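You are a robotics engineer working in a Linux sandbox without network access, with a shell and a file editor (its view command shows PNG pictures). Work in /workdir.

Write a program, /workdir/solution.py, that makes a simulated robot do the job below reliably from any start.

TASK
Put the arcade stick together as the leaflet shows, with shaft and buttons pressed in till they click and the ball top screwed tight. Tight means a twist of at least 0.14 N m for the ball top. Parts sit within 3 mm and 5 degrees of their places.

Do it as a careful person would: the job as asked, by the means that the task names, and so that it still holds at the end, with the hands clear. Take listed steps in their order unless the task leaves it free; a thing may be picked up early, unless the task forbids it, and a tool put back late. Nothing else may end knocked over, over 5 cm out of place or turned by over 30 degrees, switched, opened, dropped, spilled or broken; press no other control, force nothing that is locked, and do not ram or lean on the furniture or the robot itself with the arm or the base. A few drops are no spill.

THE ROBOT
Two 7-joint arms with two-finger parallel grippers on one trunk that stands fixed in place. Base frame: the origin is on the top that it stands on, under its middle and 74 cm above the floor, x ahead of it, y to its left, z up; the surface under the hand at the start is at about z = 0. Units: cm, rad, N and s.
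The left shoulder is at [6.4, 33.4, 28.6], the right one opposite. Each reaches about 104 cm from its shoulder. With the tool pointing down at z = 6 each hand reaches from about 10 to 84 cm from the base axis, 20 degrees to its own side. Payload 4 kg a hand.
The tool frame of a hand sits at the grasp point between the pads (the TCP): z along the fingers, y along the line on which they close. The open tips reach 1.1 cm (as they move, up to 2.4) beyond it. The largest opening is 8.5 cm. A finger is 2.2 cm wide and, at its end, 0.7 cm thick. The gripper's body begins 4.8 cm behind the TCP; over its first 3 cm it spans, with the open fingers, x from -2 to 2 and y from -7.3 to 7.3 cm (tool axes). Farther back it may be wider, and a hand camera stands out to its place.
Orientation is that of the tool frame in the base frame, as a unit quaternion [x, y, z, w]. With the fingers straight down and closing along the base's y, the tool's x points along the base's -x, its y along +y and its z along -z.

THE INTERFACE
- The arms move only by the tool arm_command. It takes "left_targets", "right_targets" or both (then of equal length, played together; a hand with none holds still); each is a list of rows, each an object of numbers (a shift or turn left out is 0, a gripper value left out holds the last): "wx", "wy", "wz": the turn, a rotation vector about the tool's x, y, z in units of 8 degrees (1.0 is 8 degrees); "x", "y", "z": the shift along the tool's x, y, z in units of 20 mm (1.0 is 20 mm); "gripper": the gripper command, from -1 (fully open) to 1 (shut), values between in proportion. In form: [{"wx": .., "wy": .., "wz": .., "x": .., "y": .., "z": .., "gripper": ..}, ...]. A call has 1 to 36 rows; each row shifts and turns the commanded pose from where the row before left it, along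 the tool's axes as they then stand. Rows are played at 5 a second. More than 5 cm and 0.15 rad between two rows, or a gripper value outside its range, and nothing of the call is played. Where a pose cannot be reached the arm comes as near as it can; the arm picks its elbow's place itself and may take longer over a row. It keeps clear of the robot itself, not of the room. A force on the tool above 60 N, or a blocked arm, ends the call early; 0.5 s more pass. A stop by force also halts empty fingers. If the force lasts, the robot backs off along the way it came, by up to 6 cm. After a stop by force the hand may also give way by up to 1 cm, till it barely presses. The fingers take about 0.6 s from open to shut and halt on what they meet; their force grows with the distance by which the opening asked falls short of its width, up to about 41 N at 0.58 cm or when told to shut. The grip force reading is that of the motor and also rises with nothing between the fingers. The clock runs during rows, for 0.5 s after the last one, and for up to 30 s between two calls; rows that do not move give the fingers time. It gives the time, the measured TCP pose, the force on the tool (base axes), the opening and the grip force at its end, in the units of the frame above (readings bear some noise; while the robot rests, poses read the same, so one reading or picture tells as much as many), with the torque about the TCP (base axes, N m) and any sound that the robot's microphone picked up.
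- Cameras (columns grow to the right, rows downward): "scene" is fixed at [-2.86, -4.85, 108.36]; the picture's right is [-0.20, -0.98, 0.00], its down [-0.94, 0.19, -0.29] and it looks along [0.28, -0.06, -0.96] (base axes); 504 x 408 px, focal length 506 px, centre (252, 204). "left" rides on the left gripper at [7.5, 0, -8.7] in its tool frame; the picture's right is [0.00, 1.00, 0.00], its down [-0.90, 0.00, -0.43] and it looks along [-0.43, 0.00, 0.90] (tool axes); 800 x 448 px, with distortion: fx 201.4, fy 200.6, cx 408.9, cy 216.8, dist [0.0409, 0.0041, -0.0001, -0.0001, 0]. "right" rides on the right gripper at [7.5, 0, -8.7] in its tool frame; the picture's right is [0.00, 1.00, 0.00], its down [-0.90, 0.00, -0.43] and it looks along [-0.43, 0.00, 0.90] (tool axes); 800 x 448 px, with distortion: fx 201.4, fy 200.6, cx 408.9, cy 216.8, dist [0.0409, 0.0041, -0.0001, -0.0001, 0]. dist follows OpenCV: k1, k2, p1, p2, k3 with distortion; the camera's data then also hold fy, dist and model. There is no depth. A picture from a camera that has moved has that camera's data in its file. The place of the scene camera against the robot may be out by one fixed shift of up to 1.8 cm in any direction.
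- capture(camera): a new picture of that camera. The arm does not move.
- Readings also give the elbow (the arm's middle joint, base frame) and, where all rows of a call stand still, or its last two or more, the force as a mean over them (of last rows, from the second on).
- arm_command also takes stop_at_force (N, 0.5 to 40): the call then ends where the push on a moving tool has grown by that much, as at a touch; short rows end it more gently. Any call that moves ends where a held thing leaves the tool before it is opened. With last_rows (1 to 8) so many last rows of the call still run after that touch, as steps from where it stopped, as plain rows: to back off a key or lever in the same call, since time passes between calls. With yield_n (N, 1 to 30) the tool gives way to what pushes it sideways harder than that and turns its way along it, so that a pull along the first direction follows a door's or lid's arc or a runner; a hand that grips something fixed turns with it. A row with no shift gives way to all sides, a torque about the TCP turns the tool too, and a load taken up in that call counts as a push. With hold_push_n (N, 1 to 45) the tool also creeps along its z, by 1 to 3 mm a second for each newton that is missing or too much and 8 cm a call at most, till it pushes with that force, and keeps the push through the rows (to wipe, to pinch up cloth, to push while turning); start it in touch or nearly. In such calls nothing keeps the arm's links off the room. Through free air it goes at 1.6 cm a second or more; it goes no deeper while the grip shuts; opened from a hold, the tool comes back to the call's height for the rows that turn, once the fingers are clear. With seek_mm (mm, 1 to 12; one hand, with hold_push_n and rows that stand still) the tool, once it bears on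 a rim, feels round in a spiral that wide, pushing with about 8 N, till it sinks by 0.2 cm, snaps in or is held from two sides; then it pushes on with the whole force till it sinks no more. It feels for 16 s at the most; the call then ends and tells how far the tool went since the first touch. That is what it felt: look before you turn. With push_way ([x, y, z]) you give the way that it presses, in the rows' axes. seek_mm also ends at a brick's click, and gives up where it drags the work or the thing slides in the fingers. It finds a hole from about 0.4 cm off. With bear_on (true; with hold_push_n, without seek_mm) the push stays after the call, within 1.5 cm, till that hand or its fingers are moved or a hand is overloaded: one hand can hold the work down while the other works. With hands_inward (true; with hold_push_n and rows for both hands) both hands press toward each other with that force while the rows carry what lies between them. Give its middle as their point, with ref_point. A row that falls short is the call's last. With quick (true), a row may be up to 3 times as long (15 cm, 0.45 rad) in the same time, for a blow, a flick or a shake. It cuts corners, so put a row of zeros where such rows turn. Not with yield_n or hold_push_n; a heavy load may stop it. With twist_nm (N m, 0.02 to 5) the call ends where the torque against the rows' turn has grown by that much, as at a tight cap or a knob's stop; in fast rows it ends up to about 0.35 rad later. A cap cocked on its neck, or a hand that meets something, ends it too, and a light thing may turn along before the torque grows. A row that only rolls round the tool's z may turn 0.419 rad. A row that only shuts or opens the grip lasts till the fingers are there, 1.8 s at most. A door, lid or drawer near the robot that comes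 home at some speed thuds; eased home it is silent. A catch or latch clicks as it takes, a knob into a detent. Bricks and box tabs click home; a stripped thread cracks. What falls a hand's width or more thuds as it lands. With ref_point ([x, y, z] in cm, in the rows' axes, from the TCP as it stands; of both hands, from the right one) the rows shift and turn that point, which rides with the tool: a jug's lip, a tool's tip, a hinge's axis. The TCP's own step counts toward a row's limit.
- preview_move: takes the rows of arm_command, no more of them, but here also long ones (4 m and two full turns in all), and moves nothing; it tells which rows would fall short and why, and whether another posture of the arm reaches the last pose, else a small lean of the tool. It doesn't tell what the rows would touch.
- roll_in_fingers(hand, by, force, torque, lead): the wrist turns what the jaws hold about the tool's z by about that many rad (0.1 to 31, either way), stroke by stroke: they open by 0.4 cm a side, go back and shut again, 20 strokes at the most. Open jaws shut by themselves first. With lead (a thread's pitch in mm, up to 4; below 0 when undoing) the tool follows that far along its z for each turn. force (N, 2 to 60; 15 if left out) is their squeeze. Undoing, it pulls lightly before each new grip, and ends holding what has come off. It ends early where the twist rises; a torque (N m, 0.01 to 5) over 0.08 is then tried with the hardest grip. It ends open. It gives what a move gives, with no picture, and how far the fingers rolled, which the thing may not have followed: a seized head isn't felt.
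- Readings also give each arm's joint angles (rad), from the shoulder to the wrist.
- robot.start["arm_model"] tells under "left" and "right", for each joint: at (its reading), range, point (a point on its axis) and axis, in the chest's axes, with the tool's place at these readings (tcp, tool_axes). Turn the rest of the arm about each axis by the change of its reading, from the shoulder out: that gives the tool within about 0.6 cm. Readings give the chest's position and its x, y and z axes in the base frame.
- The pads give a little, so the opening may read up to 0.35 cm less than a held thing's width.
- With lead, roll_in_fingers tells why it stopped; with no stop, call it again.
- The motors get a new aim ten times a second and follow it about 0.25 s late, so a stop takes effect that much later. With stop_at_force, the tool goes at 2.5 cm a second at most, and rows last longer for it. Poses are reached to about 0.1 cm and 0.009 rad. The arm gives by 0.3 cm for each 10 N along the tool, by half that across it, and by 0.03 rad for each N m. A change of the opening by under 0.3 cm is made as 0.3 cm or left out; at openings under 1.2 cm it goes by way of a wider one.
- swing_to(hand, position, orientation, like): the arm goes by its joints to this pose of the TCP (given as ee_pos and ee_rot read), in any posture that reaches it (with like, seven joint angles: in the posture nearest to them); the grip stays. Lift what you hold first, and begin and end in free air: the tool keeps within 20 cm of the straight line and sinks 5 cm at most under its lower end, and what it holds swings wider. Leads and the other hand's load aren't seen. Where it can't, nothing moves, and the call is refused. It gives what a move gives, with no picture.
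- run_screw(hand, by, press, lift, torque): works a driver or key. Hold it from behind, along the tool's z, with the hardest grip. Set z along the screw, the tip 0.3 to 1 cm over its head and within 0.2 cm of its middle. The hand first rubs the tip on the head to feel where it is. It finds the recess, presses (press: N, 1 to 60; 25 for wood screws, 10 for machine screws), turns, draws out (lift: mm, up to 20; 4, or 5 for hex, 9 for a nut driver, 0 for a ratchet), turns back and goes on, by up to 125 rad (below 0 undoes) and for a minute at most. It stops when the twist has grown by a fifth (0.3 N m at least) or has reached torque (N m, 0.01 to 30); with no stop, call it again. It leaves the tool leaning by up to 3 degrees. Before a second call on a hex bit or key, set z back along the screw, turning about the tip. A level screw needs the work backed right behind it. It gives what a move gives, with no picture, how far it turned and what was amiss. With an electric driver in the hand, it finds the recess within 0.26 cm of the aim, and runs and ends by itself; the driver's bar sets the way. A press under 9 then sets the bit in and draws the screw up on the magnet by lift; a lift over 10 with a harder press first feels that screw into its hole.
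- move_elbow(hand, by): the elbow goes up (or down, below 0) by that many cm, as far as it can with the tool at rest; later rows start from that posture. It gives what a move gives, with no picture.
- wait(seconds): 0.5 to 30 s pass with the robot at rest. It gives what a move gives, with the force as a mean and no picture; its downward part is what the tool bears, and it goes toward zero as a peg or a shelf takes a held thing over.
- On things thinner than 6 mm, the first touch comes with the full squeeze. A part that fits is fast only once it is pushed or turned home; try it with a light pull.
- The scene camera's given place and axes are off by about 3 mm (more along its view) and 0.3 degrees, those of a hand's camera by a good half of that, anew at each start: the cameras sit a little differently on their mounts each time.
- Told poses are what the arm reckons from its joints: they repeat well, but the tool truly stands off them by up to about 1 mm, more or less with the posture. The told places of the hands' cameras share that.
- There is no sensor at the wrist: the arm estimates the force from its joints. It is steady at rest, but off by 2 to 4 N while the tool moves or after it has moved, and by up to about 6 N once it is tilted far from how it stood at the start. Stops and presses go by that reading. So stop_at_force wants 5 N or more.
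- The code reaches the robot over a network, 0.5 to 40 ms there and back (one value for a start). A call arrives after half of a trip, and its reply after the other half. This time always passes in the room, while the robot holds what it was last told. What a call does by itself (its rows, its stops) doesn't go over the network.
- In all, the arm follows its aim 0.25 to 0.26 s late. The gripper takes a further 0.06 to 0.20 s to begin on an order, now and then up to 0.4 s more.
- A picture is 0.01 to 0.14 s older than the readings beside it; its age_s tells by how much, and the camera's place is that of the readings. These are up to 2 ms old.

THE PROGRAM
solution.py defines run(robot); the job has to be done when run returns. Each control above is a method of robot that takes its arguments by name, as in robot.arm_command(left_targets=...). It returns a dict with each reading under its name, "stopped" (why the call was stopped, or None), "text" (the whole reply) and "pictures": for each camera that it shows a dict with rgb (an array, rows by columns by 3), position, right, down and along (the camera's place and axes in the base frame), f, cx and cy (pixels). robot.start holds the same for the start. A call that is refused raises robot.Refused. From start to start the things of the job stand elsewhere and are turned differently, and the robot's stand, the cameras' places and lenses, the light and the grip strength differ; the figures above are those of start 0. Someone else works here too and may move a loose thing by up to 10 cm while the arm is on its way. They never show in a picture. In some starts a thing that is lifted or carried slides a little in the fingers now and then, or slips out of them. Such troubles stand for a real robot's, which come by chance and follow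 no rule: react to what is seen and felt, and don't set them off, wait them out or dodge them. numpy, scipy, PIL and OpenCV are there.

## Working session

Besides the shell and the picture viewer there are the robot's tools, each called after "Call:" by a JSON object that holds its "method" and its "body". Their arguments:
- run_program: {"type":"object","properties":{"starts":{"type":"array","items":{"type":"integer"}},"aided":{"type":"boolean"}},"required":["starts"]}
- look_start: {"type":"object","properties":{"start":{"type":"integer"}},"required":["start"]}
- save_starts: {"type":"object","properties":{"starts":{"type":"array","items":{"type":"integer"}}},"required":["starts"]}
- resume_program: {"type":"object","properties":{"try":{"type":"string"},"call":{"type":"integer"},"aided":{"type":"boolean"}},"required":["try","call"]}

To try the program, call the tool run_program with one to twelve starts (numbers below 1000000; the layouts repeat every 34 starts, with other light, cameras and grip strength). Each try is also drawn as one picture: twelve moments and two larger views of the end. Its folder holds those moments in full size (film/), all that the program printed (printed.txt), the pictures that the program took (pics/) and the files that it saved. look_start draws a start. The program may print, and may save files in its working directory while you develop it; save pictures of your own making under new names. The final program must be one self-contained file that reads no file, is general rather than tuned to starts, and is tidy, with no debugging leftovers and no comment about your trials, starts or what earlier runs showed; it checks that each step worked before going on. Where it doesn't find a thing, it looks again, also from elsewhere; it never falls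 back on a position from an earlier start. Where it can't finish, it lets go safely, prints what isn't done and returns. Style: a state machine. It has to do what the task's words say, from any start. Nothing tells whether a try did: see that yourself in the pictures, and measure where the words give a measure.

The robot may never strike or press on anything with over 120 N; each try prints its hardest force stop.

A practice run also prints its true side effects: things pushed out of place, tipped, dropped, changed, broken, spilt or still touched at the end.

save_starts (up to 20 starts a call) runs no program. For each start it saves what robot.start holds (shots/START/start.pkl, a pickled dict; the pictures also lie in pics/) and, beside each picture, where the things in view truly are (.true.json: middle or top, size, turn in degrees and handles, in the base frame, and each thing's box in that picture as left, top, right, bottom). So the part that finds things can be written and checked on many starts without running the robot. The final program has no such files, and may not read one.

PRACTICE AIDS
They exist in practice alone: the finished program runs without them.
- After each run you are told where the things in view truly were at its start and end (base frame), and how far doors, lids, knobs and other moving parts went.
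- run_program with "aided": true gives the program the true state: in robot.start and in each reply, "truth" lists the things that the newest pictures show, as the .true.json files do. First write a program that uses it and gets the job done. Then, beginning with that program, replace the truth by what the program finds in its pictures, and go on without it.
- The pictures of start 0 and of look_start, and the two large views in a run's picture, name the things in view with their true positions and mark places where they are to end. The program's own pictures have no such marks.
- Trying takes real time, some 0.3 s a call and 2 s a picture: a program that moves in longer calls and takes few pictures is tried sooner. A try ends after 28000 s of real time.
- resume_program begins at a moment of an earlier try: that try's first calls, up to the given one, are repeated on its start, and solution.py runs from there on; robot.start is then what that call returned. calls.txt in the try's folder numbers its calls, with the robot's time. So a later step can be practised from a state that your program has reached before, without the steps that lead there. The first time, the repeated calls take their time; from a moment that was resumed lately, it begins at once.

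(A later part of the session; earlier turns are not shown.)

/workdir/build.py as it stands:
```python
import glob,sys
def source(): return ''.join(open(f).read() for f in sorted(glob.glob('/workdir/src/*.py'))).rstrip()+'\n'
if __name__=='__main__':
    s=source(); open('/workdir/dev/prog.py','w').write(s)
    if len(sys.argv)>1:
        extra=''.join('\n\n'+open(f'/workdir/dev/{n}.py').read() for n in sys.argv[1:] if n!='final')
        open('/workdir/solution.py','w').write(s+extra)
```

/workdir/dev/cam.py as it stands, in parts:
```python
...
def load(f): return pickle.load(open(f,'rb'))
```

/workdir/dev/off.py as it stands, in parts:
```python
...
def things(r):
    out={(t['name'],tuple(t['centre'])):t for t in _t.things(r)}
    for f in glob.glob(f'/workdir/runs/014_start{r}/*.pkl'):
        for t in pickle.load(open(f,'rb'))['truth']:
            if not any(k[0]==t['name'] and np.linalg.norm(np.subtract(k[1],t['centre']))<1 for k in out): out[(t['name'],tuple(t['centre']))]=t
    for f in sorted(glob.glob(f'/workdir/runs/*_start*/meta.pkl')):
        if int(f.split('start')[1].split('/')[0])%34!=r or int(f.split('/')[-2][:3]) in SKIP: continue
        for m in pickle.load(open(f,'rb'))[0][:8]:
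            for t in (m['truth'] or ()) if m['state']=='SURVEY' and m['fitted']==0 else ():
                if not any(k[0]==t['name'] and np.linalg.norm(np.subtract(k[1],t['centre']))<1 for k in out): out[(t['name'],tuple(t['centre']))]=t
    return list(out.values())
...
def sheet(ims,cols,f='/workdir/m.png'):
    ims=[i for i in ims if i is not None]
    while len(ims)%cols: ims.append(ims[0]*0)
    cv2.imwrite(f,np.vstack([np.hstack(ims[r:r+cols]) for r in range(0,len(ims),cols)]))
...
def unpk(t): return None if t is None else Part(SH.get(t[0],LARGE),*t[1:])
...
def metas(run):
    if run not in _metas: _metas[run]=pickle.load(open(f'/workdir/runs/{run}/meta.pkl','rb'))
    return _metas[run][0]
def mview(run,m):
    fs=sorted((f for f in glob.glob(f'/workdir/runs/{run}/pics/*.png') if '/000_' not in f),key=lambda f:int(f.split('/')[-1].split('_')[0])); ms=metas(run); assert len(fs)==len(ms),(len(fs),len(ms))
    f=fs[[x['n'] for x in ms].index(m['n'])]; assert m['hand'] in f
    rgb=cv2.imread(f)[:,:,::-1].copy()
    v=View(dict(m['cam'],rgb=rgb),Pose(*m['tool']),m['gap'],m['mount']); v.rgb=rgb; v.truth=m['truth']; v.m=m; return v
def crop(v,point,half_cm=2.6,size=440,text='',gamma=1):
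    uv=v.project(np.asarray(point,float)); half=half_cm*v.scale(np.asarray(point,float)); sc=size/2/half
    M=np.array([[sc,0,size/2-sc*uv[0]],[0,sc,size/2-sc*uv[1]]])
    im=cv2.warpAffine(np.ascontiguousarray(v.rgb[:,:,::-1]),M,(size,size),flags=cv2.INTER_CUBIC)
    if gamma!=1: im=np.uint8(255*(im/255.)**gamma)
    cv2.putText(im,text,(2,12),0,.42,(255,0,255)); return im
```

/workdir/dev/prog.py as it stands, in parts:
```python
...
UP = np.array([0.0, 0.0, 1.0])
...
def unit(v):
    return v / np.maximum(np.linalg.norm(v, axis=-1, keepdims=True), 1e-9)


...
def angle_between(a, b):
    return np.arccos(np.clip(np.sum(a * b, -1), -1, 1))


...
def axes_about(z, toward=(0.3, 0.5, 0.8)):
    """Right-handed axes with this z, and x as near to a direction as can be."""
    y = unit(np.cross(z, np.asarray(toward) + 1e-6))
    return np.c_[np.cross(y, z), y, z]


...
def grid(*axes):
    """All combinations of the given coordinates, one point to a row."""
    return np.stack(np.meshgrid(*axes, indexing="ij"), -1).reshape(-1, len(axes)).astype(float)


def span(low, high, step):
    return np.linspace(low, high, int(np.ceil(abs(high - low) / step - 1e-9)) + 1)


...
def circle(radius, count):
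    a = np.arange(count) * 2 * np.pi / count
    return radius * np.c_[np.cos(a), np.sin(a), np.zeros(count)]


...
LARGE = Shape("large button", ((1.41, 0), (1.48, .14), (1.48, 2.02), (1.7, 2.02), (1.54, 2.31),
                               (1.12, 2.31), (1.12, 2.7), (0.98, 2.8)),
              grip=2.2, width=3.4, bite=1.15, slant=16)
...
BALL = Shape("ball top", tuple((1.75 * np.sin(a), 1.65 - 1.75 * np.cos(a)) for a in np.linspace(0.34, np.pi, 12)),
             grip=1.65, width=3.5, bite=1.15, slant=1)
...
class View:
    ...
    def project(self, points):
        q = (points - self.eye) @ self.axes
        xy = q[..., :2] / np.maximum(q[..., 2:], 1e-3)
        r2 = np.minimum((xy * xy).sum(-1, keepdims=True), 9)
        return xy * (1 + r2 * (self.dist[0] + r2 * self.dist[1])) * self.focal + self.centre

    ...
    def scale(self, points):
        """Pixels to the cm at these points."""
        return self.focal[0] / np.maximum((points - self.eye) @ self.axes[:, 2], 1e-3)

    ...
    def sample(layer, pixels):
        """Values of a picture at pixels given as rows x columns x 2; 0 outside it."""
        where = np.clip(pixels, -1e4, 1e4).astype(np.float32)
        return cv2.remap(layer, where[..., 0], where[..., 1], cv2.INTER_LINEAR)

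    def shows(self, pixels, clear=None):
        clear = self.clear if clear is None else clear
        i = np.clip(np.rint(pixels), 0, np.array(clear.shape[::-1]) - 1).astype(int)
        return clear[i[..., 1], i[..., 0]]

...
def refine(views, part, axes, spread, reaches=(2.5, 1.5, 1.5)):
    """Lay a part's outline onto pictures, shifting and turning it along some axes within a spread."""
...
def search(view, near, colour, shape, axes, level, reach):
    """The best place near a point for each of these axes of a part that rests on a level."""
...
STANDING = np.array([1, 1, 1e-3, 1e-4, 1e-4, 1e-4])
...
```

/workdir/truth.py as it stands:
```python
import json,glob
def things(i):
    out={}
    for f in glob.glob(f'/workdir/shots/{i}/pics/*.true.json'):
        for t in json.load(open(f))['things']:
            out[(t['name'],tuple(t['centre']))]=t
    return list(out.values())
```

View /workdir/m.png

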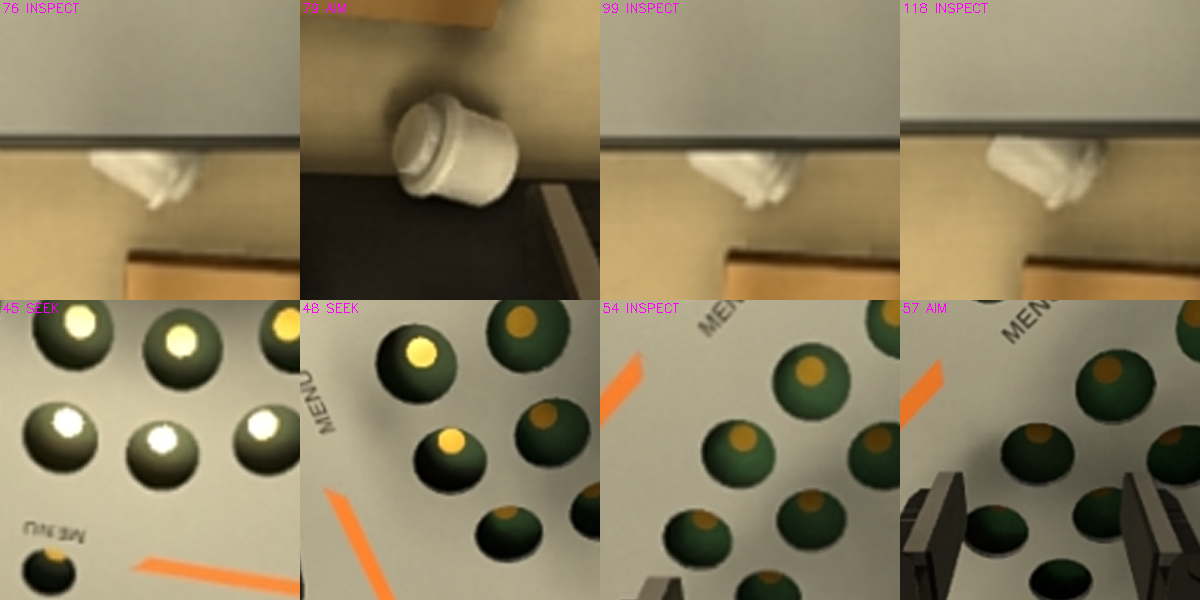

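```bash
cd /workdir; cat > dev/ev.sh <<'E'
#!/bin/bash
# ev.sh RUN STEP [max]  : events of one step
awk -v s="$2" '/^[A-Z_]+ step/{on=($3==s); if(on) printf "\n%s@%s ", substr($1,1,3), $5} on&&/identify|find_shaft|strays|INJECT|seated|REFUSED|preview|stopped|heard/{sub(/^ +/,""); printf "| %s ", $0}' /workdir/runs/$1/log.txt | sed -E 's/ +/ /g; s/arcade //g; s/ \([0-9.]+s\)//g; s/\[ /[/g; s/identify: //g; s/button //g; s/ q\[[^]]*\]//g' | grep '|' | cut -c1-${4:-170} | head -${3:-30}
E
chmod +x dev/ev.sh; echo 24-0; dev/ev.sh 023_start24 0; echo 24-2; dev/ev.sh 023_start24 2; echo 24-3; dev/ev.sh 023_start24 3 8; echo 27; dev/ev.sh 023_start27 1 22
```

```text
24-0
INS@26 | white small mid[13.67 16.71 1.4 ] ax[0. 0. 1.] s0.65~ small err[-0.03 0.01 -0. ] tilt 0 
AIM@29 | white small mid[13.7 16.73 1.4 ] ax[0. -0. 1.] s0.61~ small err[-0. 0.03 0. ] tilt 0 
CAR@35 | INJECT row 5 of 15 
LOS@37 | refine: seated s0.36 dz -0.47 ~ large err[1.43 17.33 3.33] tilt 0 
INS@68 | white small mid[29.41 13.27 0.83] ax[-0.22 0.85 0.47] s0.76~ small err[0.11 -0.13 -0.87] tilt 46 
AIM@71 | white small mid[29.23 13.48 1.4 ] ax[0. -0. 1.] s0.43~ small err[-0.07 0.08 -0.3 ] tilt 46 
PRE@85 | 87 132.0 arm_ r n6 p[35.49 -14.53 10.52] y-105.0/2.4/0.3 F[-1 1 1] g0.00 {'stop_at_force': 8} stopped in row 5 (right hand): the force on the tool changed by as 
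SEE@88 | strays_in_view: [([36.0, -15.1, 6.9], 3.8)] | strays_in_view: [([35.4, -15.1, 6.9], 5.3)] 
INS@98 | white small mid[35.03 -15.13 6.09] ax[0.02 0.64 0.77] s0.83~ small err[-0.27 -0.03 -0.31] tilt 39 
AIM@101 | white small mid[35.22 -15.07 6.58] ax[0.05 0.62 0.78] s0.74~ small err[-0.08 0.03 0.18] tilt 39 
PRE@115 | 118 169.3 arm_ r n4 p[35.2 -14.86 9.18] y-90.0/13.0/0.3 F[-3 -2 26] g0.00 {'hold_push_n': 25} heard: snap 
24-2
INS@141 | red large mid[42.75 -4.63 1.4 ] ax[-0. -0. 1.] s0.67~ ball top err[-0.15 -0.03 -0.3 ] tilt 0 
AIM@145 | red large mid[42.77 -4.64 1.4 ] ax[-0. 0. 1.] s0.60~ ball top err[-0.13 -0.04 -0.3 ] tilt 0 
PRE@159 | 161 224.0 arm_ r n6 p[28.23 -7.67 10.73] y-29.9/-2.0/0.1 F[-1 -1 1] g0.00 {'stop_at_force': 8} stopped in row 3 (right hand): the force on the tool changed by a
SEE@162 | strays_in_view: [([27.6, -7.4, 6.9], 8.3)] | strays_in_view: [([27.7, -7.5, 6.9], 8.6)] | strays_in_view: [([27.6, -7.4, 6.9], 8.7)] 
INS@172 | red large mid[27.32 -7.52 5.7 ] ax[0. 0. 1.] s0.74~ ball top err[-0.38 -0.12 -0.9 ] tilt 17 
AIM@175 | red large mid[27.41 -7.54 6.1 ] ax[0.23 0.25 0.94] s0.68~ ball top err[-0.29 -0.14 -0.5 ] tilt 17 
AIM@178 | red large mid[27.44 -7.51 6.1 ] ax[0.25 0.23 0.94] s0.66~ ball top err[-0.26 -0.11 -0.5 ] tilt 17 
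CAR@184 | INJECT row 13 of 14 
LOS@186 | refine: seated s0.72 dz 0.74 ~ ball top err[-0.13 0.01 -0.56] tilt 17 
PRE@189 | 191 258.3 arm_ r n6 p[28. -7.43 10.79] y165.4/15.3/0.1 F[0 1 2] g0.00 {'stop_at_force': 8} stopped in row 4 (right hand): the force on the tool changed by as mu
SEE@192 | strays_in_view: [([27.7, -7.3, 6.9], 8.1)] | strays_in_view: [([27.7, -7.4, 6.9], 8.5)] | strays_in_view: [([27.7, -7.4, 6.9], 8.6)] 
INS@203 | red large mid[27.43 -7.44 5.7 ] ax[0. 0. 1.] s0.74~ ball top err[-0.27 -0.14 -0.8 ] tilt 18 
AIM@207 | red large mid[27.53 -7.49 6.1 ] ax[0.2 0.28 0.94] s0.71~ ball top err[-0.17 -0.19 -0.4 ] tilt 18 
AIM@210 | red large mid[27.5 -7.44 6.09] ax[0.25 0.23 0.94] s0.67~ ball top err[-0.2 -0.14 -0.41] tilt 18 
AIM@213 | red large mid[27.72 -7.21 6.71] ax[-0.32 -0.38 -0.87] s0.75~ ball top err[0.02 0.09 0.21] tilt 18 
SET@219 | 222 297.0 arm_ r n7 p[17.37 17.58 3.82] y-105.0/0.1/-0.1 F[1 0 0] g3.39 {'stop_at_force': 6} stopped in row 7 (right hand): the force on the tool changed by as 
INS@235 | red ball top mid[14.48 -19.35 1.7 ] ax[0. -0. 1.] s0.69~ large err[-0.02 0.05 0.3 ] tilt 0 
AIM@238 | red large mid[14.53 -19.35 1.4 ] ax[-0. -0. 1.] s0.62~ large err[0.03 0.05 0. ] tilt 0 
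PRE@252 | 257 341.9 arm_ l n4 p[27.68 -7.22 8.97] y14.9/-0.1/-0.0 F[-5 12 46] g0.00 {'hold_push_n': 45} heard: snap 
24-3
INS@260 | yellow large mid[29. -45.49 1.4 ] ax[0. -0. 1.] s0.78~ large err[-0.1 -0.09 -0. ] tilt 0 
AIM@263 | yellow large mid[28.97 -45.5 1.4 ] ax[-0. -0. 1.] s0.77~ large err[-0.13 -0.1 0. ] tilt 0 
CAR@269 | INJECT row 11 of 16 
LOS@271 | refine: seated s0.25 dz -0.47 ~ large err[1.27 -4.1 -0.47] tilt 0 
27
INS@49 | black small mid[26.48 4.99 1.4 ] ax[-0. 0. 1.] s0.71~ small err[-0.12 -0.31 -0. ] tilt 0 
AIM@52 | black small mid[26.47 4.99 1.4 ] ax[0. 0. 1.] s0.73~ small err[-0.13 -0.31 0. ] tilt 0 
CAR@58 | INJECT row 11 of 13 
LOS@60 | refine: seated s0.33 dz 0.05 ~ small err[-0.15 -0.06 -1.15] tilt 47 
SEE@63 | strays_in_view: [([26.2, -16.0, 6.9], 4.2)] | strays_in_view: [([28.0, -15.5, 6.9], 4.2)] 
INS@73 | black small mid[29.92 -16.64 6.5 ] ax[0.39 0.21 0.9 ] s0.81~ small err[-10.38 3.76 1.3 ] tilt 0 
AIM@76 | black small mid[29.76 -16.73 5.87] ax[0.41 0.22 0.89] s0.54~ small err[-10.54 3.67 0.67] tilt 0 
INS@96 | black small mid[29.69 -16.58 6.4 ] ax[0. 0. 1.] s0.80~ small err[-10.61 3.82 1.2 ] tilt 0 
AIM@99 | black small mid[29.9 -16.47 5.6 ] ax[0.26 0.36 -0.9 ] s0.61~ small err[-10.4 3.93 0.4 ] tilt 0 
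INS@102 | black dust collar mid[36.24 12.55 1.55] ax[0. -0. 1.] s0.85~ dust collar err[-0.06 0.05 -0.05] tilt 0 
INS@105 | black sleeve mid[31.3 6.93 1.9 ] ax[-0. -0. 1.] s0.67~ shaft sleeve err[0. 0.13 -0. ] tilt 0 
INS@125 | black dust collar mid[36.32 12.52 1.55] ax[-0. -0. 1.] s0.81~ dust collar err[0.02 0.02 -0.05] tilt 0 
INS@128 | black sleeve mid[31.3 6.93 1.9 ] ax[-0. -0. 1.] s0.68~ shaft sleeve err[-0. 0.13 -0. ] tilt 0 
INS@147 | black dust collar mid[36.36 12.51 1.55] ax[-0. -0. 1.] s0.75~ dust collar err[0.06 0.01 -0.05] tilt 0 
INS@150 | black sleeve mid[31.3 6.91 1.9 ] ax[-0. -0. 1.] s0.68~ shaft sleeve err[0. 0.11 -0. ] tilt 0 
INS@169 | black dust collar mid[36.32 12.52 1.55] ax[-0. -0. 1.] s0.75~ dust collar err[0.02 0.02 -0.05] tilt 0 
INS@172 | black sleeve mid[31.34 6.92 1.9 ] ax[-0. -0. 1.] s0.66~ shaft sleeve err[0.04 0.12 -0. ] tilt 0 
INS@191 | black dust collar mid[36.29 12.54 1.55] ax[-0. -0. 1.] s0.74~ dust collar err[-0.01 0.04 -0.05] tilt 0 
INS@194 | black sleeve mid[31.33 6.9 1.9 ] ax[-0. -0. 1.] s0.67~ shaft sleeve err[0.03 0.1 -0. ] tilt 0 
SEE@197 | strays_in_view: [([40.0, -25.3, 6.9], 2.3)] 
INS@209 | black small mid[40.2 -24.84 6.08] ax[-0.02 -0.64 0.77] s0.83~ small err[-0.1 -0.34 -0.32] tilt 47 
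AIM@212 | black small mid[40.1 -24.68 6.57] ax[-0.02 -0.59 0.81] s0.80~ small err[-0.2 -0.18 0.17] tilt 47 
```

```bash
cd /workdir; grep "parts:" runs/023_start24/log.txt | sed -E 's/ +/ /g; s/ button//g; s/\. / /g; s/\.\]/]/g; s/\[ /[/g' | sed -n '1p;3p;4p'; cd dev; python - <<'E'
from off import *
run='023_start24'; M={m['n']:m for m in metas(run)}
ims=[crop(mview(run,M[n]),(42.9,-4.6,1.5),3,300,'%d %s'%(n,M[n]['state'])) for n in (144,148) if n in M]+[crop(mview(run,M[n]),(14.5,-19.4,1.5),3,300,'%d %s'%(n,M[n]['state'])) for n in (238,241) if n in M]
print([(n,m['state'][:3]) for n,m in M.items() if 135<n<150 or 230<n<245 or 270<n<300])
E
```

```text
 parts: black dust collar [8 7] 1.9; red large [43 -5] 1.7; white small [14 17] 1.4; blue large [50 -38] 1.7; red large [14 -19] 1.2; green large [21 -39] 2.4; yellow large [24 -29] 2.5; yellow large [29 -45] 2.1; green large [34 -33] 2.5; blue large [16 -50] 1.7; black small [41 20] 1.6; black sleeve [15 10] 0.6; red large [4 -43] 1.0; metal shaft [32 29] 0.3
 parts: black dust collar [8 7] 1.9; red large [17 18] 1.4; blue large [50 -38] 1.7; green large [21 -39] 2.4; green large [34 -33] 2.5; blue large [16 -50] 1.6; black sleeve [14 10] 0.6; red large [4 -43] 0.9; metal shaft [32 29] 0.3
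 parts: blue large [50 -38] 1.8; green large [21 -39] 1.7; red ball top [17 18] 2.0; black dust collar [8 7] 2.8; green large [34 -33] 2.5; blue large [16 -50] 1.2; black sleeve [14 10] 2.3; red large [4 -43] 0.6; metal shaft [32 29] 0.4
[(145, 'INS'), (148, 'AIM'), (232, 'CHO'), (235, 'CHO'), (238, 'INS'), (241, 'AIM'), (274, 'LOS'), (278, 'SEE'), (281, 'SEE'), (284, 'SEE'), (288, 'SUR'), (289, 'SUR'), (291, 'SUR'), (292, 'SUR'), (294, 'SUR'), (295, 'SUR'), (297, 'SUR'), (298, 'SUR')]
```

```bash
cd /workdir/dev; python - <<'E'
from off import *
run='023_start24'; M={m['n']:m for m in metas(run)}
ims=[crop(mview(run,M[n]),(42.9,-4.6,1.5),3,300,'%d %s'%(n,M[n]['state'])) for n in (145,148)]+[crop(mview(run,M[n]),(14.5,-19.4,1.5),3,300,'%d %s'%(n,M[n]['state'])) for n in (238,241)]
ims+=[crop(mview(run,M[n]),(21.7,-29.4,1.5),7,300,'%d %s'%(n,M[n]['state'])) for n in (289,292,295,298)]
sheet(ims,4)
E
```

```text
(no output)
```

View /workdir/m.png

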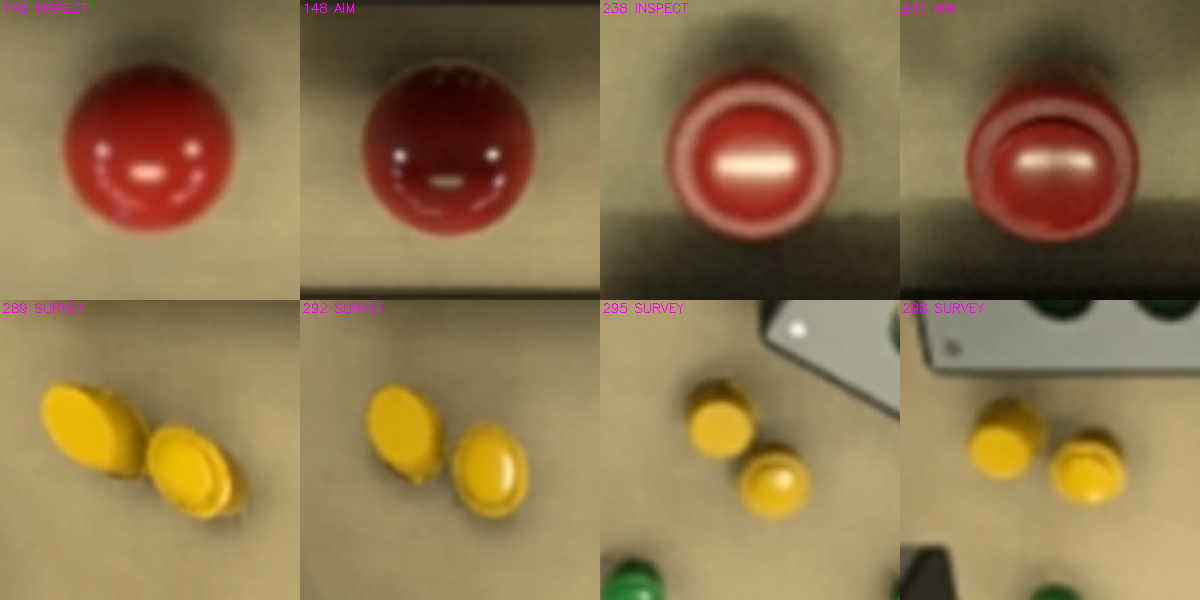

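```bash
cd /workdir; cat src/70_plan.py; echo 19; dev/ev.sh 023_start19 1 8; grep "parts:" runs/023_start19/log.txt | sed -E 's/ +/ /g; s/ button//g; s/\. / /g; s/\.\]/]/g; s/\[ /[/g' | grep -oE "black[^;]*" | tr '\n' ';'; dev/ev.sh 023_start19 4 8 330
```

```text
# -------------------------------------------------- planning grips and paths

UPPER_ARM, FOREARM, WRIST_TO_TCP = 42.08, 31.43, 31.0
SHOULDERS = {"left": np.array([*ARM_BASES[0], 28.6]), "right": np.array([*ARM_BASES[1], 28.6])}
YAWS = np.radians(np.arange(0, 360, 15))
PITCHES = np.radians(np.arange(-50, 61, 5))
LOOK_HEIGHT = 10.0      # of the first look at a part, over the pose that grips it

Grip = namedtuple("Grip", "cost hand pose opening part")
Placing = namedtuple("Placing", "cost pose")


def strain(hand, pose, most_twist=2.7):
    """How near poses bring an arm to the ends of its joints; beyond 1 they are out of reach."""
    wrist = pose.p - WRIST_TO_TCP * pose.R[..., 2] - SHOULDERS[hand]
    distance, outward = np.linalg.norm(wrist, axis=-1), unit(wrist * (1, 1, 0))
    at_wrist = (distance ** 2 + FOREARM ** 2 - UPPER_ARM ** 2) / (2 * distance * FOREARM)
    slope = (np.arcsin(wrist[..., 2] / distance) - np.arccos(np.clip(at_wrist, -1, 1)))[..., None]
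    forearm = outward * np.cos(slope) + UP * np.sin(slope)
    hinge = unit(np.cross(forearm, pose.R[..., 2]))
    elbow = wrist - FOREARM * forearm
    links = SHOULDERS[hand] + np.array([0.7 * elbow] + [elbow + t * (wrist - elbow) for t in span(0, 1, 0.2)])
    from_mast = np.hypot(links[..., 0] - MAST_AXIS[0] - MAST_AXIS[1] * links[..., 2], links[..., 1]).min(0)
    from_other = np.linalg.norm((pose.p - SHOULDERS[hand] * (1, -1, 1))[..., :2], axis=-1)
    return np.max([np.abs(distance - 48.5) / 23, 9.5 / from_mast, 13.5 / from_other,
                   -np.sign(SHOULDERS[hand][1]) * pose.p[..., 1] / 29,
                   np.abs(np.arctan2(outward[..., 1], outward[..., 0])) / 2.6,
                   np.abs(angle_between(forearm, pose.R[..., 2]) - 1.08) / 0.86,
                   angle_between(hinge, np.cross(UP, outward)) / 1.3,
                   angle_between(hinge, -pose.R[..., 1]) / most_twist], 0)


def hand_points(*gaps):
    """The pads and the rest of the hand at some openings."""
    pads, links = zip(*map(finger_blocks, gaps))
    return np.concatenate(sum(pads, [])), np.concatenate(sum(links, [HAND_BODY]))


def pose_costs(hand, poses, gaps, heights, most_twist=2.7):
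    """How awkward and how cramped each of a row of poses is; infinite where it won't do."""
    worst = np.maximum(strain(hand, poses, most_twist), strain(hand, raised(poses, LOOK_HEIGHT), most_twist))
    costs = np.where(worst < 1, 1.2 * worst ** 4, np.inf)
    pads, rest = hand_points(*gaps)
    for points, margin, room, cost in ((pads, 0.2, 0.15, np.inf), (rest, 0.8, 0.4, np.inf), (pads, 0.6, 0.15, 2.0),
                                       (pads, 1.2, 0.15, 0.6), (rest, 2.0, 0.8, 1.0)):
        left = np.flatnonzero(np.isfinite(costs))
        costs[left[heights.room(carried(points, Pose(poses.p[left], poses.R[left])), margin) < room]] += cost
    for pose in heights.shunned:
        alike = np.einsum("nij,ij->n", poses.R, pose.R) > 1 + 2 * np.cos(0.5)
        costs += (np.linalg.norm((poses.p - pose.p)[:, :2], axis=1) < 8) * (2 + 30 * alike)
    return costs


def slant(axis):
    """The pitch of the tool at which a held part with this axis stands upright."""
    return np.arctan2(axis[..., 0], -axis[..., 2])


def askew(axis):
    """How far from upright a held part with this axis stays when the hand tilts as far as it can."""
    return angle_between(tool_axes(0, np.clip(slant(axis), PITCHES[0], PITCHES[-1])) @ axis, UP)


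def guises(part):
    """The forms in which a part may be taken, in groups; the last resort is to haul it elsewhere as a mere lump."""
    if part.shape is SLEEVE and part.axis[2] < 0.5:     # both its ends are alike
        yield [part, replace(part, foot=part.lowered(-SLEEVE.height).foot, axis=-part.axis)]
    elif part.shape is COLLAR and part.axis[2] < 0.5:
        yield [part, replace(part, shape=BY_RIM)]
    else:
        yield [part]
    if abs(part.axis[2]) < 0.99 and part.shape is not BALL:
        half = sag(part.shape, part.axis) + part.middle[2] - part.foot[2]
        lump = Shape("lump", ((0.4, 0), (0.4, 2 * half)), grip=half, width=3.6, bite=0.8, slant=-99, play=3.0)
        yield [replace(part, shape=lump, foot=part.middle - half * UP, axis=UP)]


def grips(hand, part, heights):
    """All the ways in which a hand can take a part, closing level and across its axis."""
    shape, lean = part.shape, angle_between(part.axis, UP)
    heading, level = np.arctan2(part.axis[1], part.axis[0]), min(lean, np.pi - lean) < 0.05
    turns = [grid(YAWS, PITCHES)] * bool(level or shape is BALL)
    turns += [grid([heading], np.r_[PITCHES, lean]), grid([heading + np.pi], np.r_[PITCHES, -lean])] * (not level)
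    yaws, pitches = np.concatenate(turns).T
    R, tip, found = tool_axes(yaws, pitches), tip_reach(shape.width), []
    for aside, bite, extra in ((0, shape.bite, 0), (0, 0.8, 1.0), (0, 0.55, 1.6), (0, 0.3, 2.2),
                               (0.75, 0.3, 2.7), (0.88, 0.17, 4.5)):
        if bite > shape.bite:
            continue
        touch = np.c_[-aside * np.sign(pitches), 0 * pitches, tip - bite + 0 * pitches]
        poses = Pose(part.pivot - np.einsum("nij,nj->ni", R, touch), R)
        tips = (carried(hand_points(shape.width)[0], poses) - part.foot) @ part.axis
        unfit = (tips.min(1) < shape.floor) | (np.abs(pitches) < 0.15 * aside) | (np.abs(pitches) > 1.1)
        for slack, tight in ((2.2, 0), (1.2, 1.2), (0.7, 3)):
            costs = pose_costs(hand, poses, (shape.width, shape.width + slack), heights)
            costs += np.where(unfit, np.inf, extra + tight + 3 * np.abs(pitches) + (np.abs(pitches) > 0.05))
            found += [Grip(costs[k], hand, Pose(poses.p[k], R[k]), shape.width + slack, part)
                      for k in np.flatnonzero(np.isfinite(costs))]
    return found


def release_gap(shape):
    return shape.width + 0.9


def placing(hand, load, feet, pitch, heights, now=None, most_twist=2.7, next_pitch=None):
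    """The best pose of this pitch that brings the foot of a held part to one of some places.

    With a next pitch, it prefers places where the part can be taken anew at that one.
    """
    yaws = np.tile(YAWS if now is None else np.r_[YAWS, yaw_pitch(now.R)[0]], len(feet))
    R, gaps = tool_axes(yaws, pitch), (load.shape.width, release_gap(load.shape))
    poses = Pose(np.repeat(feet, len(yaws) // len(feet), 0) - R @ load.foot, R)
    costs = pose_costs(hand, poses, gaps, heights, most_twist)
    if now is not None:
        costs += effort(hand, now, poses)
    if next_pitch is not None and np.isfinite(costs).any():
        next_R = tool_axes(yaws, next_pitch)
        next_poses = Pose(poses.p + (R - next_R) @ load.pivot + UP, next_R)
        costs += np.minimum(pose_costs(hand, next_poses, gaps, heights), 5)
    best = np.argmin(costs)
    return Placing(costs[best], Pose(poses.p[best], R[best]))


def polar(hand, pose):
    """A pose as the wrist's distance and bearing from the shoulder, the height, the twist and the pitch."""
    wrist = pose.p - WRIST_TO_TCP * pose.R[..., 2] - SHOULDERS[hand]
    yaw, pitch = yaw_pitch(pose.R)
    bearing = np.arctan2(wrist[..., 1], wrist[..., 0])
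    return np.stack([np.hypot(wrist[..., 0], wrist[..., 1]), bearing, pose.p[..., 2],
                     wrap(yaw - bearing - np.pi), pitch], -1)


def effort(hand, start, goals):
    """A cost for the way from one pose to others, with a little extra for any turn at all."""
    change = np.abs(polar(hand, goals) - polar(hand, start))
    return change @ (0.01, 0.4, 0, 0.3, 0.3) + 0.3 * (change[..., 3:].sum(-1) > 0.12)


def line(start, goal):
    """A straight leg of a path, as a function from shares of the way to poses."""
    twist = Rotation.from_matrix(start.R.T @ goal.R).as_rotvec()
    return lambda t: Pose(start.p + t[:, None] * (goal.p - start.p), start.R @ turn(t[:, None] * twist))


def sweep(hand, start, goal, level=0.0, bulge=0.0):
    """A leg that takes the wrist round the shoulder, no lower than a level, and spares the last joint's stop."""
    a, b = polar(hand, start), polar(hand, goal)

    def leg(t):
        radius, bearing, z, twist, pitch = (a + t[:, None] * (b - a)).T
        R, z = tool_axes(twist + bearing + np.pi, pitch), np.maximum(z, level)
        rise = z + WRIST_TO_TCP * np.cos(pitch) - SHOULDERS[hand][2]
        radius = np.maximum(radius + bulge * np.sin(np.pi * t), np.sqrt(np.maximum(25 ** 2 - rise ** 2, 0)))
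        wrist = SHOULDERS[hand] + np.c_[radius * np.cos(bearing), radius * np.sin(bearing), rise]
        return Pose(wrist + WRIST_TO_TCP * R[..., 2], R)
    return leg


def route(hand, start, goal, body, heights):
    """Legs that go up, across and down, keeping a body of points clear; None where there is no way."""
    t, ways = span(0, 1, 1 / 80), []
    for margin, bulge in grid((1.6, 0.8, 0), (0, 5, -5, 10, -10, 16)):
        if ways and bulge == 0:
            break
        poses = sweep(hand, start, goal, 0, bulge)(t)
        points = carried(body, poses)
        room = np.minimum(heights.room(points, margin), points[..., 2].min(1) - heights.loose)
        level = np.max(poses.p[:, 2] + 1.6 - room)
        across = sweep(hand, start, goal, level, bulge)
        poses = across(t)
        if level < 42:
            ways.append((max(strain(hand, poses).max(), 1.05), across, poses))
            if ways[-1][0] == 1.05:
                break
    if not ways:
        return None
    _, across, poses = min(ways, key=lambda way: way[0])
    return [line(start, Pose(poses.p[0], poses.R[0])), across, line(Pose(poses.p[-1], poses.R[-1]), goal)]


def paced(leg, step):
    """The poses of a leg, one to a row and at most a step apart; it begins and ends gently."""
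    t = span(0, 1, 1 / 80)
    poses = leg(t)
    turns = Rotation.from_matrix(np.swapaxes(poses.R[:-1], 1, 2) @ poses.R[1:]).magnitude()
    rows = np.r_[0, np.cumsum(np.maximum(np.linalg.norm(np.diff(poses.p, axis=0), axis=1) / step, turns / 0.13))]
    if rows[-1] < 0.1:
        return [Pose(poses.p[-1], poses.R[-1])] * bool(rows[-1] > 1e-3)
    paces = np.r_[0.45, np.ones(int(np.ceil(max(rows[-1] - 0.9, 0)))), 0.45]
    return [Pose(*pose) for pose in zip(*leg(np.interp(np.cumsum(paces) / paces.sum() * rows[-1], rows, t)))]


19
INS@47 | black small mid[18.66 19.31 1.4 ] ax[-0. 0. 1.] s0.67~ small err[0.16 -0.29 0. ] tilt 0 
AIM@50 | black sleeve mid[18.01 19.04 1.9 ] ax[-0. 0. 1.] s0.11~ shaft sleeve err[-29.39 25.64 0. ] tilt 0 
INS@64 | black dust collar mid[31.05 31.36 0.55] ax[0. 0. 1.] s0.90~ dust collar err[-0.05 0.06 -0.05] tilt 0 
INS@69 | black sleeve mid[47.32 -6.89 1.9 ] ax[-0. 0. 1.] s0.80~ shaft sleeve err[-0.08 -0.29 -0. ] tilt 0 
INS@89 | black small mid[19.08 13.06 1.4 ] ax[-0. 0. 1.] s0.68~ small err[0.18 -0.24 0. ] tilt 0 
AIM@92 | black small mid[19.06 13.08 1.4 ] ax[-0. 0. 1.] s0.69~ small err[0.16 -0.22 0. ] tilt 0 
CAR@98 | INJECT row 10 of 16 
LOS@100 | refine: seated s0.35 dz -0.46 ~ small err[-0.14 -4.17 -0.46] tilt 0 
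black dust collar [31 31] 2.8;black small [19 19] 1.6;black sleeve [47 -7] 1.5;black dust collar [31 31] 2.5;black small [19 13] 2.3;black sleeve [47 -7] 0.6;INS@182 | green large mid[14.8 -22.61 1.4 ] ax[-0. 0. 1.] s0.66~ large err[-0.1 -0.01 0. ] tilt 0 
AIM@185 | green large mid[14.88 -22.62 1.4 ] ax[-0. 0. 1.] s0.56~ large err[-0.02 -0.02 0. ] tilt 0 
CAR@191 | 192 preview n20 left hand would fall short: row 3 (row 3: the arm would meet the other arm; short by 1.8 cm and 0.0 rad; another posture of the arm reaches the last pose) 
CAR@193 | 194 preview n15 left hand would fall short: row 1, 2 (row 1: the arm would meet the other arm; short by 0.9 cm and 0.0 rad; another posture of the arm reaches the last pose) 
CAR@195 | 196 preview n23 left hand would fall short: row 1, 2, 3, 4, 5, 6, 7, 8, 9, 10, 11, 12, 13, 14, 15, 16, 17, 18, 19, 20 (row 1: the arm would meet the other arm; short by 0.9 cm and 0.0 rad; another posture of the arm 
PRE@207 | 210 288.1 arm_ l n4 p[34.12 -20.43 9.01] y-120.1/0.1/-0.1 F[-3 10 23] g0.00 {'hold_push_n': 25} heard: snap 
```

```bash
cd /workdir/dev; cat > t31.py <<'E'
from off import *
import os
data=[]
for d in sorted(glob.glob('/workdir/runs/0[12][0-9]_*')):
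    run=d.split('/')[-1]
    if int(run[:3])<17 or not os.path.exists(d+'/meta.pkl'): continue
    try: ms=metas(run)
    except Exception: continue
    for m in ms:
        if m['state'] in('INSPECT','AIM') and m['part'] and m['part'][1]=='red' and m['truth']:
            p=unpk(m['part']); T=min(m['truth'],key=lambda t:np.linalg.norm(np.subtract(t['centre'],p.middle)))
            if np.linalg.norm(np.subtract(T['centre'],p.middle))>2: continue
            try: v=mview(run,m)
            except AssertionError: break
            data.append((run,m['n'],T['name'][:4],T['tilt'],np.array(T['centre']),p.middle,m['state']))
pickle.dump(data,open('red.pkl','wb')); print(len(data), sum(d[2]=='ball' for d in data))
E
python t31.py; cat ../src/30_view.py
```

```text
317 158
# ------------------------------------------------------------------ pictures


class View:
    """One picture of a hand camera, and where that camera was."""

    def __init__(self, picture, tool, gap, mount, blinds=()):
        self.image = cv2.GaussianBlur(np.asarray(picture["rgb"], np.float32), (0, 0), 0.7)
        self.level = cv2.GaussianBlur(self.image.mean(2), (0, 0), 4) + 25
        self.focal = np.array([picture["f"], picture.get("fy", picture["f"])])
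        self.centre = np.array([picture["cx"], picture["cy"]])
        self.dist = np.array(picture.get("dist", np.zeros(5)), float)
        self.told = Pose(np.array(picture["position"], float),
                         np.array([picture[k] for k in ("right", "down", "along")], float).T)
        self.tool = tool
        self.remount(mount)
        pads, links = finger_blocks(gap)
        hand = [carried(points, tool) for points in pads + links + [PALM]]
        self.clear = ~self.mask(hand + list(blinds), 2)
        self.clear[[0, 1, -2, -1]] = self.clear[:, [0, 1, -2, -1]] = False

    def remount(self, mount):
        """Correct the told place of the camera by a small shift and turn."""
        self.eye = self.told.p + self.told.R @ mount[:3]
        self.axes = self.told.R @ turn(mount[3:])

    def project(self, points):
        q = (points - self.eye) @ self.axes
        xy = q[..., :2] / np.maximum(q[..., 2:], 1e-3)
        r2 = np.minimum((xy * xy).sum(-1, keepdims=True), 9)
        return xy * (1 + r2 * (self.dist[0] + r2 * self.dist[1])) * self.focal + self.centre

    def ray(self, pixel):
        bent = xy = (np.asarray(pixel, float) - self.centre) / self.focal
        for _ in range(12):
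            r2 = (xy * xy).sum(-1, keepdims=True)
            xy = bent / (1 + r2 * (self.dist[0] + r2 * self.dist[1]))
        return unit(xy @ self.axes[:, :2].T + self.axes[:, 2])

    def on_level(self, pixel, z):
        ray = self.ray(pixel)
        return self.eye + ray * (z - self.eye[2]) / np.minimum(ray[..., 2:], -1e-3)

    def scale(self, points):
        """Pixels to the cm at these points."""
        return self.focal[0] / np.maximum((points - self.eye) @ self.axes[:, 2], 1e-3)

    @staticmethod
    def sample(layer, pixels):
        """Values of a picture at pixels given as rows x columns x 2; 0 outside it."""
        where = np.clip(pixels, -1e4, 1e4).astype(np.float32)
        return cv2.remap(layer, where[..., 0], where[..., 1], cv2.INTER_LINEAR)

    def shows(self, pixels, clear=None):
        clear = self.clear if clear is None else clear
        i = np.clip(np.rint(pixels), 0, np.array(clear.shape[::-1]) - 1).astype(int)
        return clear[i[..., 1], i[..., 0]]

    def mask(self, solids, grow):
        """The pixels that convex solids cover."""
        covered = np.zeros(self.image.shape[:2], np.uint8)
        for points in solids:
            q = (points - self.eye) @ self.axes
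            ahead = points[q[:, 2] > 0.2 * np.linalg.norm(q, axis=1)]
            if len(ahead) > 2:
                cv2.fillConvexPoly(covered, cv2.convexHull(self.project(ahead).astype(np.int32)), 1)
        return cv2.dilate(covered, np.ones((2 * grow + 1, 2 * grow + 1), np.uint8)) > 0

    def normals(self, points, tangents):
        """Pixels of points on an edge, and the edge's normals in the picture."""
        pixels = self.project(points)
        along = unit(self.project(points + 0.01 * tangents) - pixels)
        return pixels, along[..., ::-1] * (1, -1)

    def edges(self, pixels, normals, reach, brightening=False):
        """Seek the nearest clear edge along each normal: its offset, and whether there is one."""
        t = np.arange(-reach - 1.5, reach + 1.6, 0.5)
        where = pixels[:, None] + t[:, None] * normals[:, None]
        values = self.sample(self.image, where)
        if brightening:
            dark = values.min(2)
            slope = dark[:, 2:] - dark[:, :-2]
        else:
            slope = np.sqrt(((values[:, 2:] - values[:, :-2]) ** 2).mean(2))
        slope /= self.sample(self.level, pixels[:, None]) + 1e-3
        before, here, after = slope[:, :-2], slope[:, 1:-1], slope[:, 2:]
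        t = t[2:-2]
        peak = (here >= before) & (here > after) & (here > 0.022) & self.shows(where[:, 2:-2])
        best = np.argmax(peak * np.sqrt(np.abs(here)) * np.exp(-0.5 * (t / reach) ** 2), 1)
        row = np.arange(len(pixels))
        a, b, c = before[row, best], here[row, best], after[row, best]
        offset = t[best] + 0.25 * np.clip((a - c) / np.minimum(a - 2 * b + c, -1e-6), -1, 1)
        return offset, peak[row, best] & self.shows(pixels)
```

```bash
cd /workdir/dev; cat > t32.py <<'E'
from off import *
data=pickle.load(open('red.pkl','rb')); out=[]
def relief(view,ball):
    spokes=circle(1,48)@axes_about(unit(view.eye-ball.pivot)).T
    pts=ball.pivot+span(0.5,1.5,0.05)[None,:,None]*spokes[:,None]
    px=view.project(pts); val=np.log(view.sample(view.image,px)+12)
    k=3; bend=np.abs(val[:,2*k:]+val[:,:-2*k]-2*val[:,k:-k]).mean(2).max(1)
    ok=view.shows(px).all(1)
    return np.percentile(bend[ok],[25,40,50]) if ok.sum()>8 else np.zeros(3)
for run,n,kind,tilt,c,near,st in data:
    m=next(m for m in metas(run) if m['n']==n); v=mview(run,m)
    lv=0.0 if c[2]<2.2 else 1.0 if c[2]<3.5 else 5.8
    fits=[refine([v],search(v,near,'red',s,[UP],lv,1.2)[0],np.eye(3),STANDING) for s in (LARGE,BALL)]
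    out.append((run,n,kind,st,tilt,fits[0].score,fits[1].score,*relief(v,fits[1]),v.scale(c)))
pickle.dump(out,open('red2.pkl','wb'))
for kind in('ball','larg'):
  for st in('INSPECT','AIM'):
    a=np.array([o[5:] for o in out if o[2]==kind and o[3]==st]); print(kind,st,len(a)); np.set_printoptions(precision=3); print(np.percentile(a,[0,3,50,97,100],axis=0).T[:5])
E
python t32.py
```

```text
ball INSPECT 89
[[0.452 0.481 0.656 0.781 0.789]
 [0.355 0.596 0.711 0.783 0.792]
 [0.044 0.046 0.085 0.164 0.181]
 [0.054 0.064 0.125 0.232 0.26 ]
 [0.081 0.083 0.178 0.303 0.332]]
ball AIM 69
[[0.34  0.407 0.546 0.636 0.687]
 [0.376 0.433 0.694 0.776 0.827]
 [0.047 0.052 0.084 0.213 0.227]
 [0.058 0.063 0.117 0.293 0.36 ]
 [0.082 0.083 0.181 0.398 0.434]]
larg INSPECT 81
[[0.476 0.52  0.723 0.784 0.795]
 [0.396 0.45  0.707 0.792 0.804]
 [0.056 0.059 0.096 0.37  0.384]
 [0.072 0.084 0.136 0.41  0.425]
 [0.093 0.098 0.182 0.439 0.445]]
larg AIM 78
[[0.487 0.616 0.767 0.814 0.837]
 [0.357 0.39  0.498 0.585 0.756]
 [0.035 0.061 0.121 0.353 0.397]
 [0.088 0.1   0.214 0.446 0.518]
 [0.12  0.131 0.294 0.549 0.594]]
```

```bash
cd /workdir/dev; cat > t33.py <<'E'
from off import *
data=pickle.load(open('red.pkl','rb')); out=pickle.load(open('red2.pkl','rb'))
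ims=[]
for kind,sg in (('ball',1),('larg',-1)):
    L=sorted([(sg*(o[6]-o[5]),d,o) for d,o in zip(data,out) if o[2]==kind and o[3]=='AIM' and '023_start24' not in o[0]],key=lambda x:x[0])[:6]
    L+=sorted([(-sg*o[7],d,o) for d,o in zip(data,out) if o[2]==kind and o[3]=='AIM'],key=lambda x:x[0])[:6]
    for _,d,o in L:
        m=next(m for m in metas(d[0]) if m['n']==d[1]); ims.append(crop(mview(d[0],m),d[4],2.4,200,'%s %.2f %.2f r%.2f'%(d[0][1:3]+d[0][9:],o[5],o[6],o[7])))
sheet(ims,6)
E
python t33.py
```

```text
(no output)
```

View /workdir/m.png

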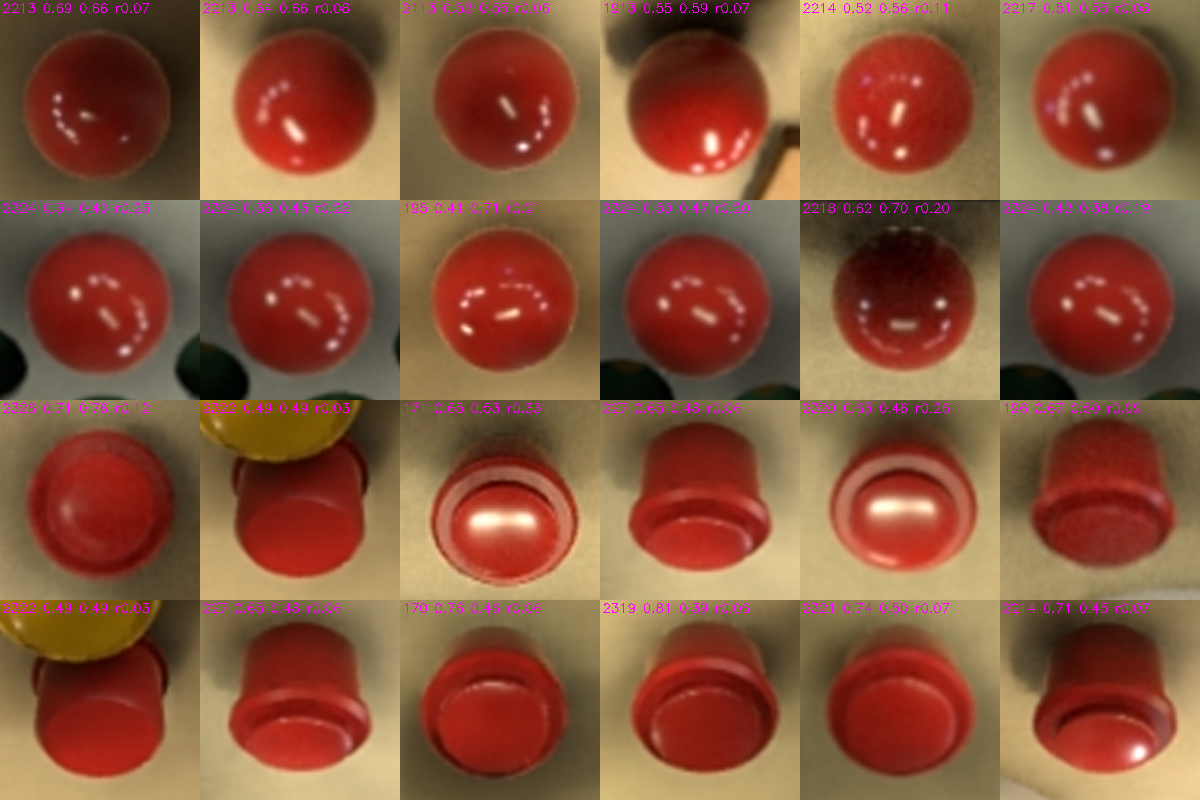

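```bash
cd /workdir/dev; cat > t32.py <<'E'
from off import *
data=pickle.load(open('red.pkl','rb')); out=[]
def relief(view,ball,op,lim,sg):
    px=view.project(ball.pivot+grid(span(-1.8,1.8,.06),span(-1.8,1.8,.06),[0]).reshape(61,61,3)@axes_about(unit(view.eye-ball.pivot)).T)
    red=np.log(cv2.morphologyEx(view.sample(view.image[...,0],px),cv2.MORPH_OPEN,cv2.getStructuringElement(cv2.MORPH_ELLIPSE,(op,op)))+12)
    inner=(np.hypot(*np.mgrid[-30:31,-30:31])<lim/.06)&view.shows(px)
    bend=np.abs(cv2.Laplacian(cv2.GaussianBlur(red,(0,0),sg),-1))[inner]*1000
    return [bend.mean(),np.percentile(bend,85)]
for run,n,kind,tilt,c,near,st in data:
    m=next(m for m in metas(run) if m['n']==n); v=mview(run,m)
    lv=0.0 if c[2]<2.2 else 1.0 if c[2]<3.5 else 4.9
    fits=[refine([v],search(v,near,'red',s,[UP],lv,1.2)[0],np.eye(3),STANDING) for s in (LARGE,BALL)]
    out.append((run,n,kind,st,tilt,fits[0].score,fits[1].score,np.degrees(angle_between(v.eye-c,UP)),*sum((relief(v,fits[1],*a) for a in((9,1.3,1.5),(13,1.3,1.5),(13,1.4,2.),(17,1.3,1.5))),[])))
pickle.dump(out,open('red2.pkl','wb'))
for kind in('ball','larg'):
  for st in('INSPECT','AIM'):
    a=np.array([o[5:] for o in out if o[2]==kind and o[3]==st]); print(kind,st,len(a)); print(np.percentile(a,[0,3,50,97,100],axis=0)[:,2:].round(1))
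E
python t32.py
```

```text
ball INSPECT 89
[[ 0.   1.6  3.   1.4  2.5  1.2  2.1  1.2  2.3]
 [ 0.   1.8  3.1  1.6  2.8  1.3  2.4  1.4  2.5]
 [ 0.   2.5  4.3  2.2  3.9  2.   3.5  2.1  3.8]
 [ 0.  10.1 13.4  9.5 11.4  7.5 11.4  9.2 11.9]
 [ 0.  10.5 16.   9.8 13.5  7.7 11.9  9.5 14.5]]
ball AIM 69
[[ 0.   1.7  3.2  1.5  3.   1.4  2.4  1.5  2.7]
 [ 0.   1.9  3.4  1.7  3.   1.4  2.7  1.6  2.9]
 [ 0.   2.8  4.8  2.5  4.4  2.2  3.9  2.3  4.2]
 [ 0.   5.8 10.6  5.2  9.6  4.2  7.2  4.9  9.2]
 [ 0.   6.1 11.3  5.6 10.6  4.3  8.   5.3  9.8]]
larg INSPECT 81
[[ 0.   2.1  3.9  1.9  3.6  1.5  2.7  1.8  3.4]
 [ 0.   2.6  5.   2.2  4.6  2.   3.9  2.1  4.5]
 [ 0.   3.5  7.1  3.   6.4  2.6  5.1  2.8  6. ]
 [ 0.   5.5 11.2  4.4  9.   3.6  7.1  3.9  8.6]
 [ 0.   9.7 19.1  8.2 17.1  6.  12.3  7.6 15.9]]
larg AIM 78
[[ 0.   3.   5.5  2.2  3.7  1.9  3.3  1.8  3.3]
 [ 0.   3.2  5.8  2.4  4.4  2.2  4.   2.   3.7]
 [ 0.   4.7  9.5  3.8  7.6  3.1  6.6  3.3  7. ]
 [ 0.   8.8 17.9  7.4 16.3  5.8 11.9  7.  15.2]
 [ 0.  14.9 27.6 13.1 26.5 11.1 22.7 12.7 25.6]]
```

```bash
cd /workdir/dev; sed -i 's/angle_between(v.eye-c,UP)/angle_between(unit(v.eye-c),UP)/; s/,\*sum((relief.*$/))/' t32.py; sed -i '/^for kind in/,$d' t32.py; cat >> t32.py <<'E'
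for lo,hi in((0,12),(12,18),(18,22),(22,26),(26,30),(30,36),(36,60)):
  print(lo,hi,end=': ')
  for kind in('ball','larg'):
    a=np.array([o[6]-o[5] for o in out if o[2]==kind and lo<=o[7]<hi and o[4]<5 or o[2]==kind=='ball' and lo<=o[7]<hi and '023_start24' not in o[0]]); print(kind,len(a),np.percentile(a,[0,10,50,90,100]).round(2) if len(a) else '',end='  ')
  print()
E
python t32.py
```

```text
0 12: ball 1 [-0.03 -0.03 -0.03 -0.03 -0.03]  larg 2 [0.04 0.04 0.04 0.05 0.05]  
12 18: ball 6 [0.   0.01 0.03 0.1  0.14]  larg 0   
18 22: ball 54 [-0.12 -0.07  0.02  0.11  0.15]  larg 62 [-0.22 -0.03  0.02  0.05  0.06]  
22 26: ball 8 [0.03 0.04 0.07 0.15 0.16]  larg 3 [-0.22 -0.2  -0.14 -0.13 -0.13]  
26 30: ball 44 [0.02 0.05 0.12 0.2  0.21]  larg 66 [-0.33 -0.31 -0.25 -0.18 -0.13]  
30 36: ball 6 [-0.    0.02  0.18  0.23  0.26]  larg 6 [-0.35 -0.35 -0.29 -0.19 -0.18]  
36 60: ball 31 [0.05 0.13 0.16 0.26 0.3 ]  larg 18 [-0.42 -0.41 -0.3  -0.17 -0.1 ]  
```

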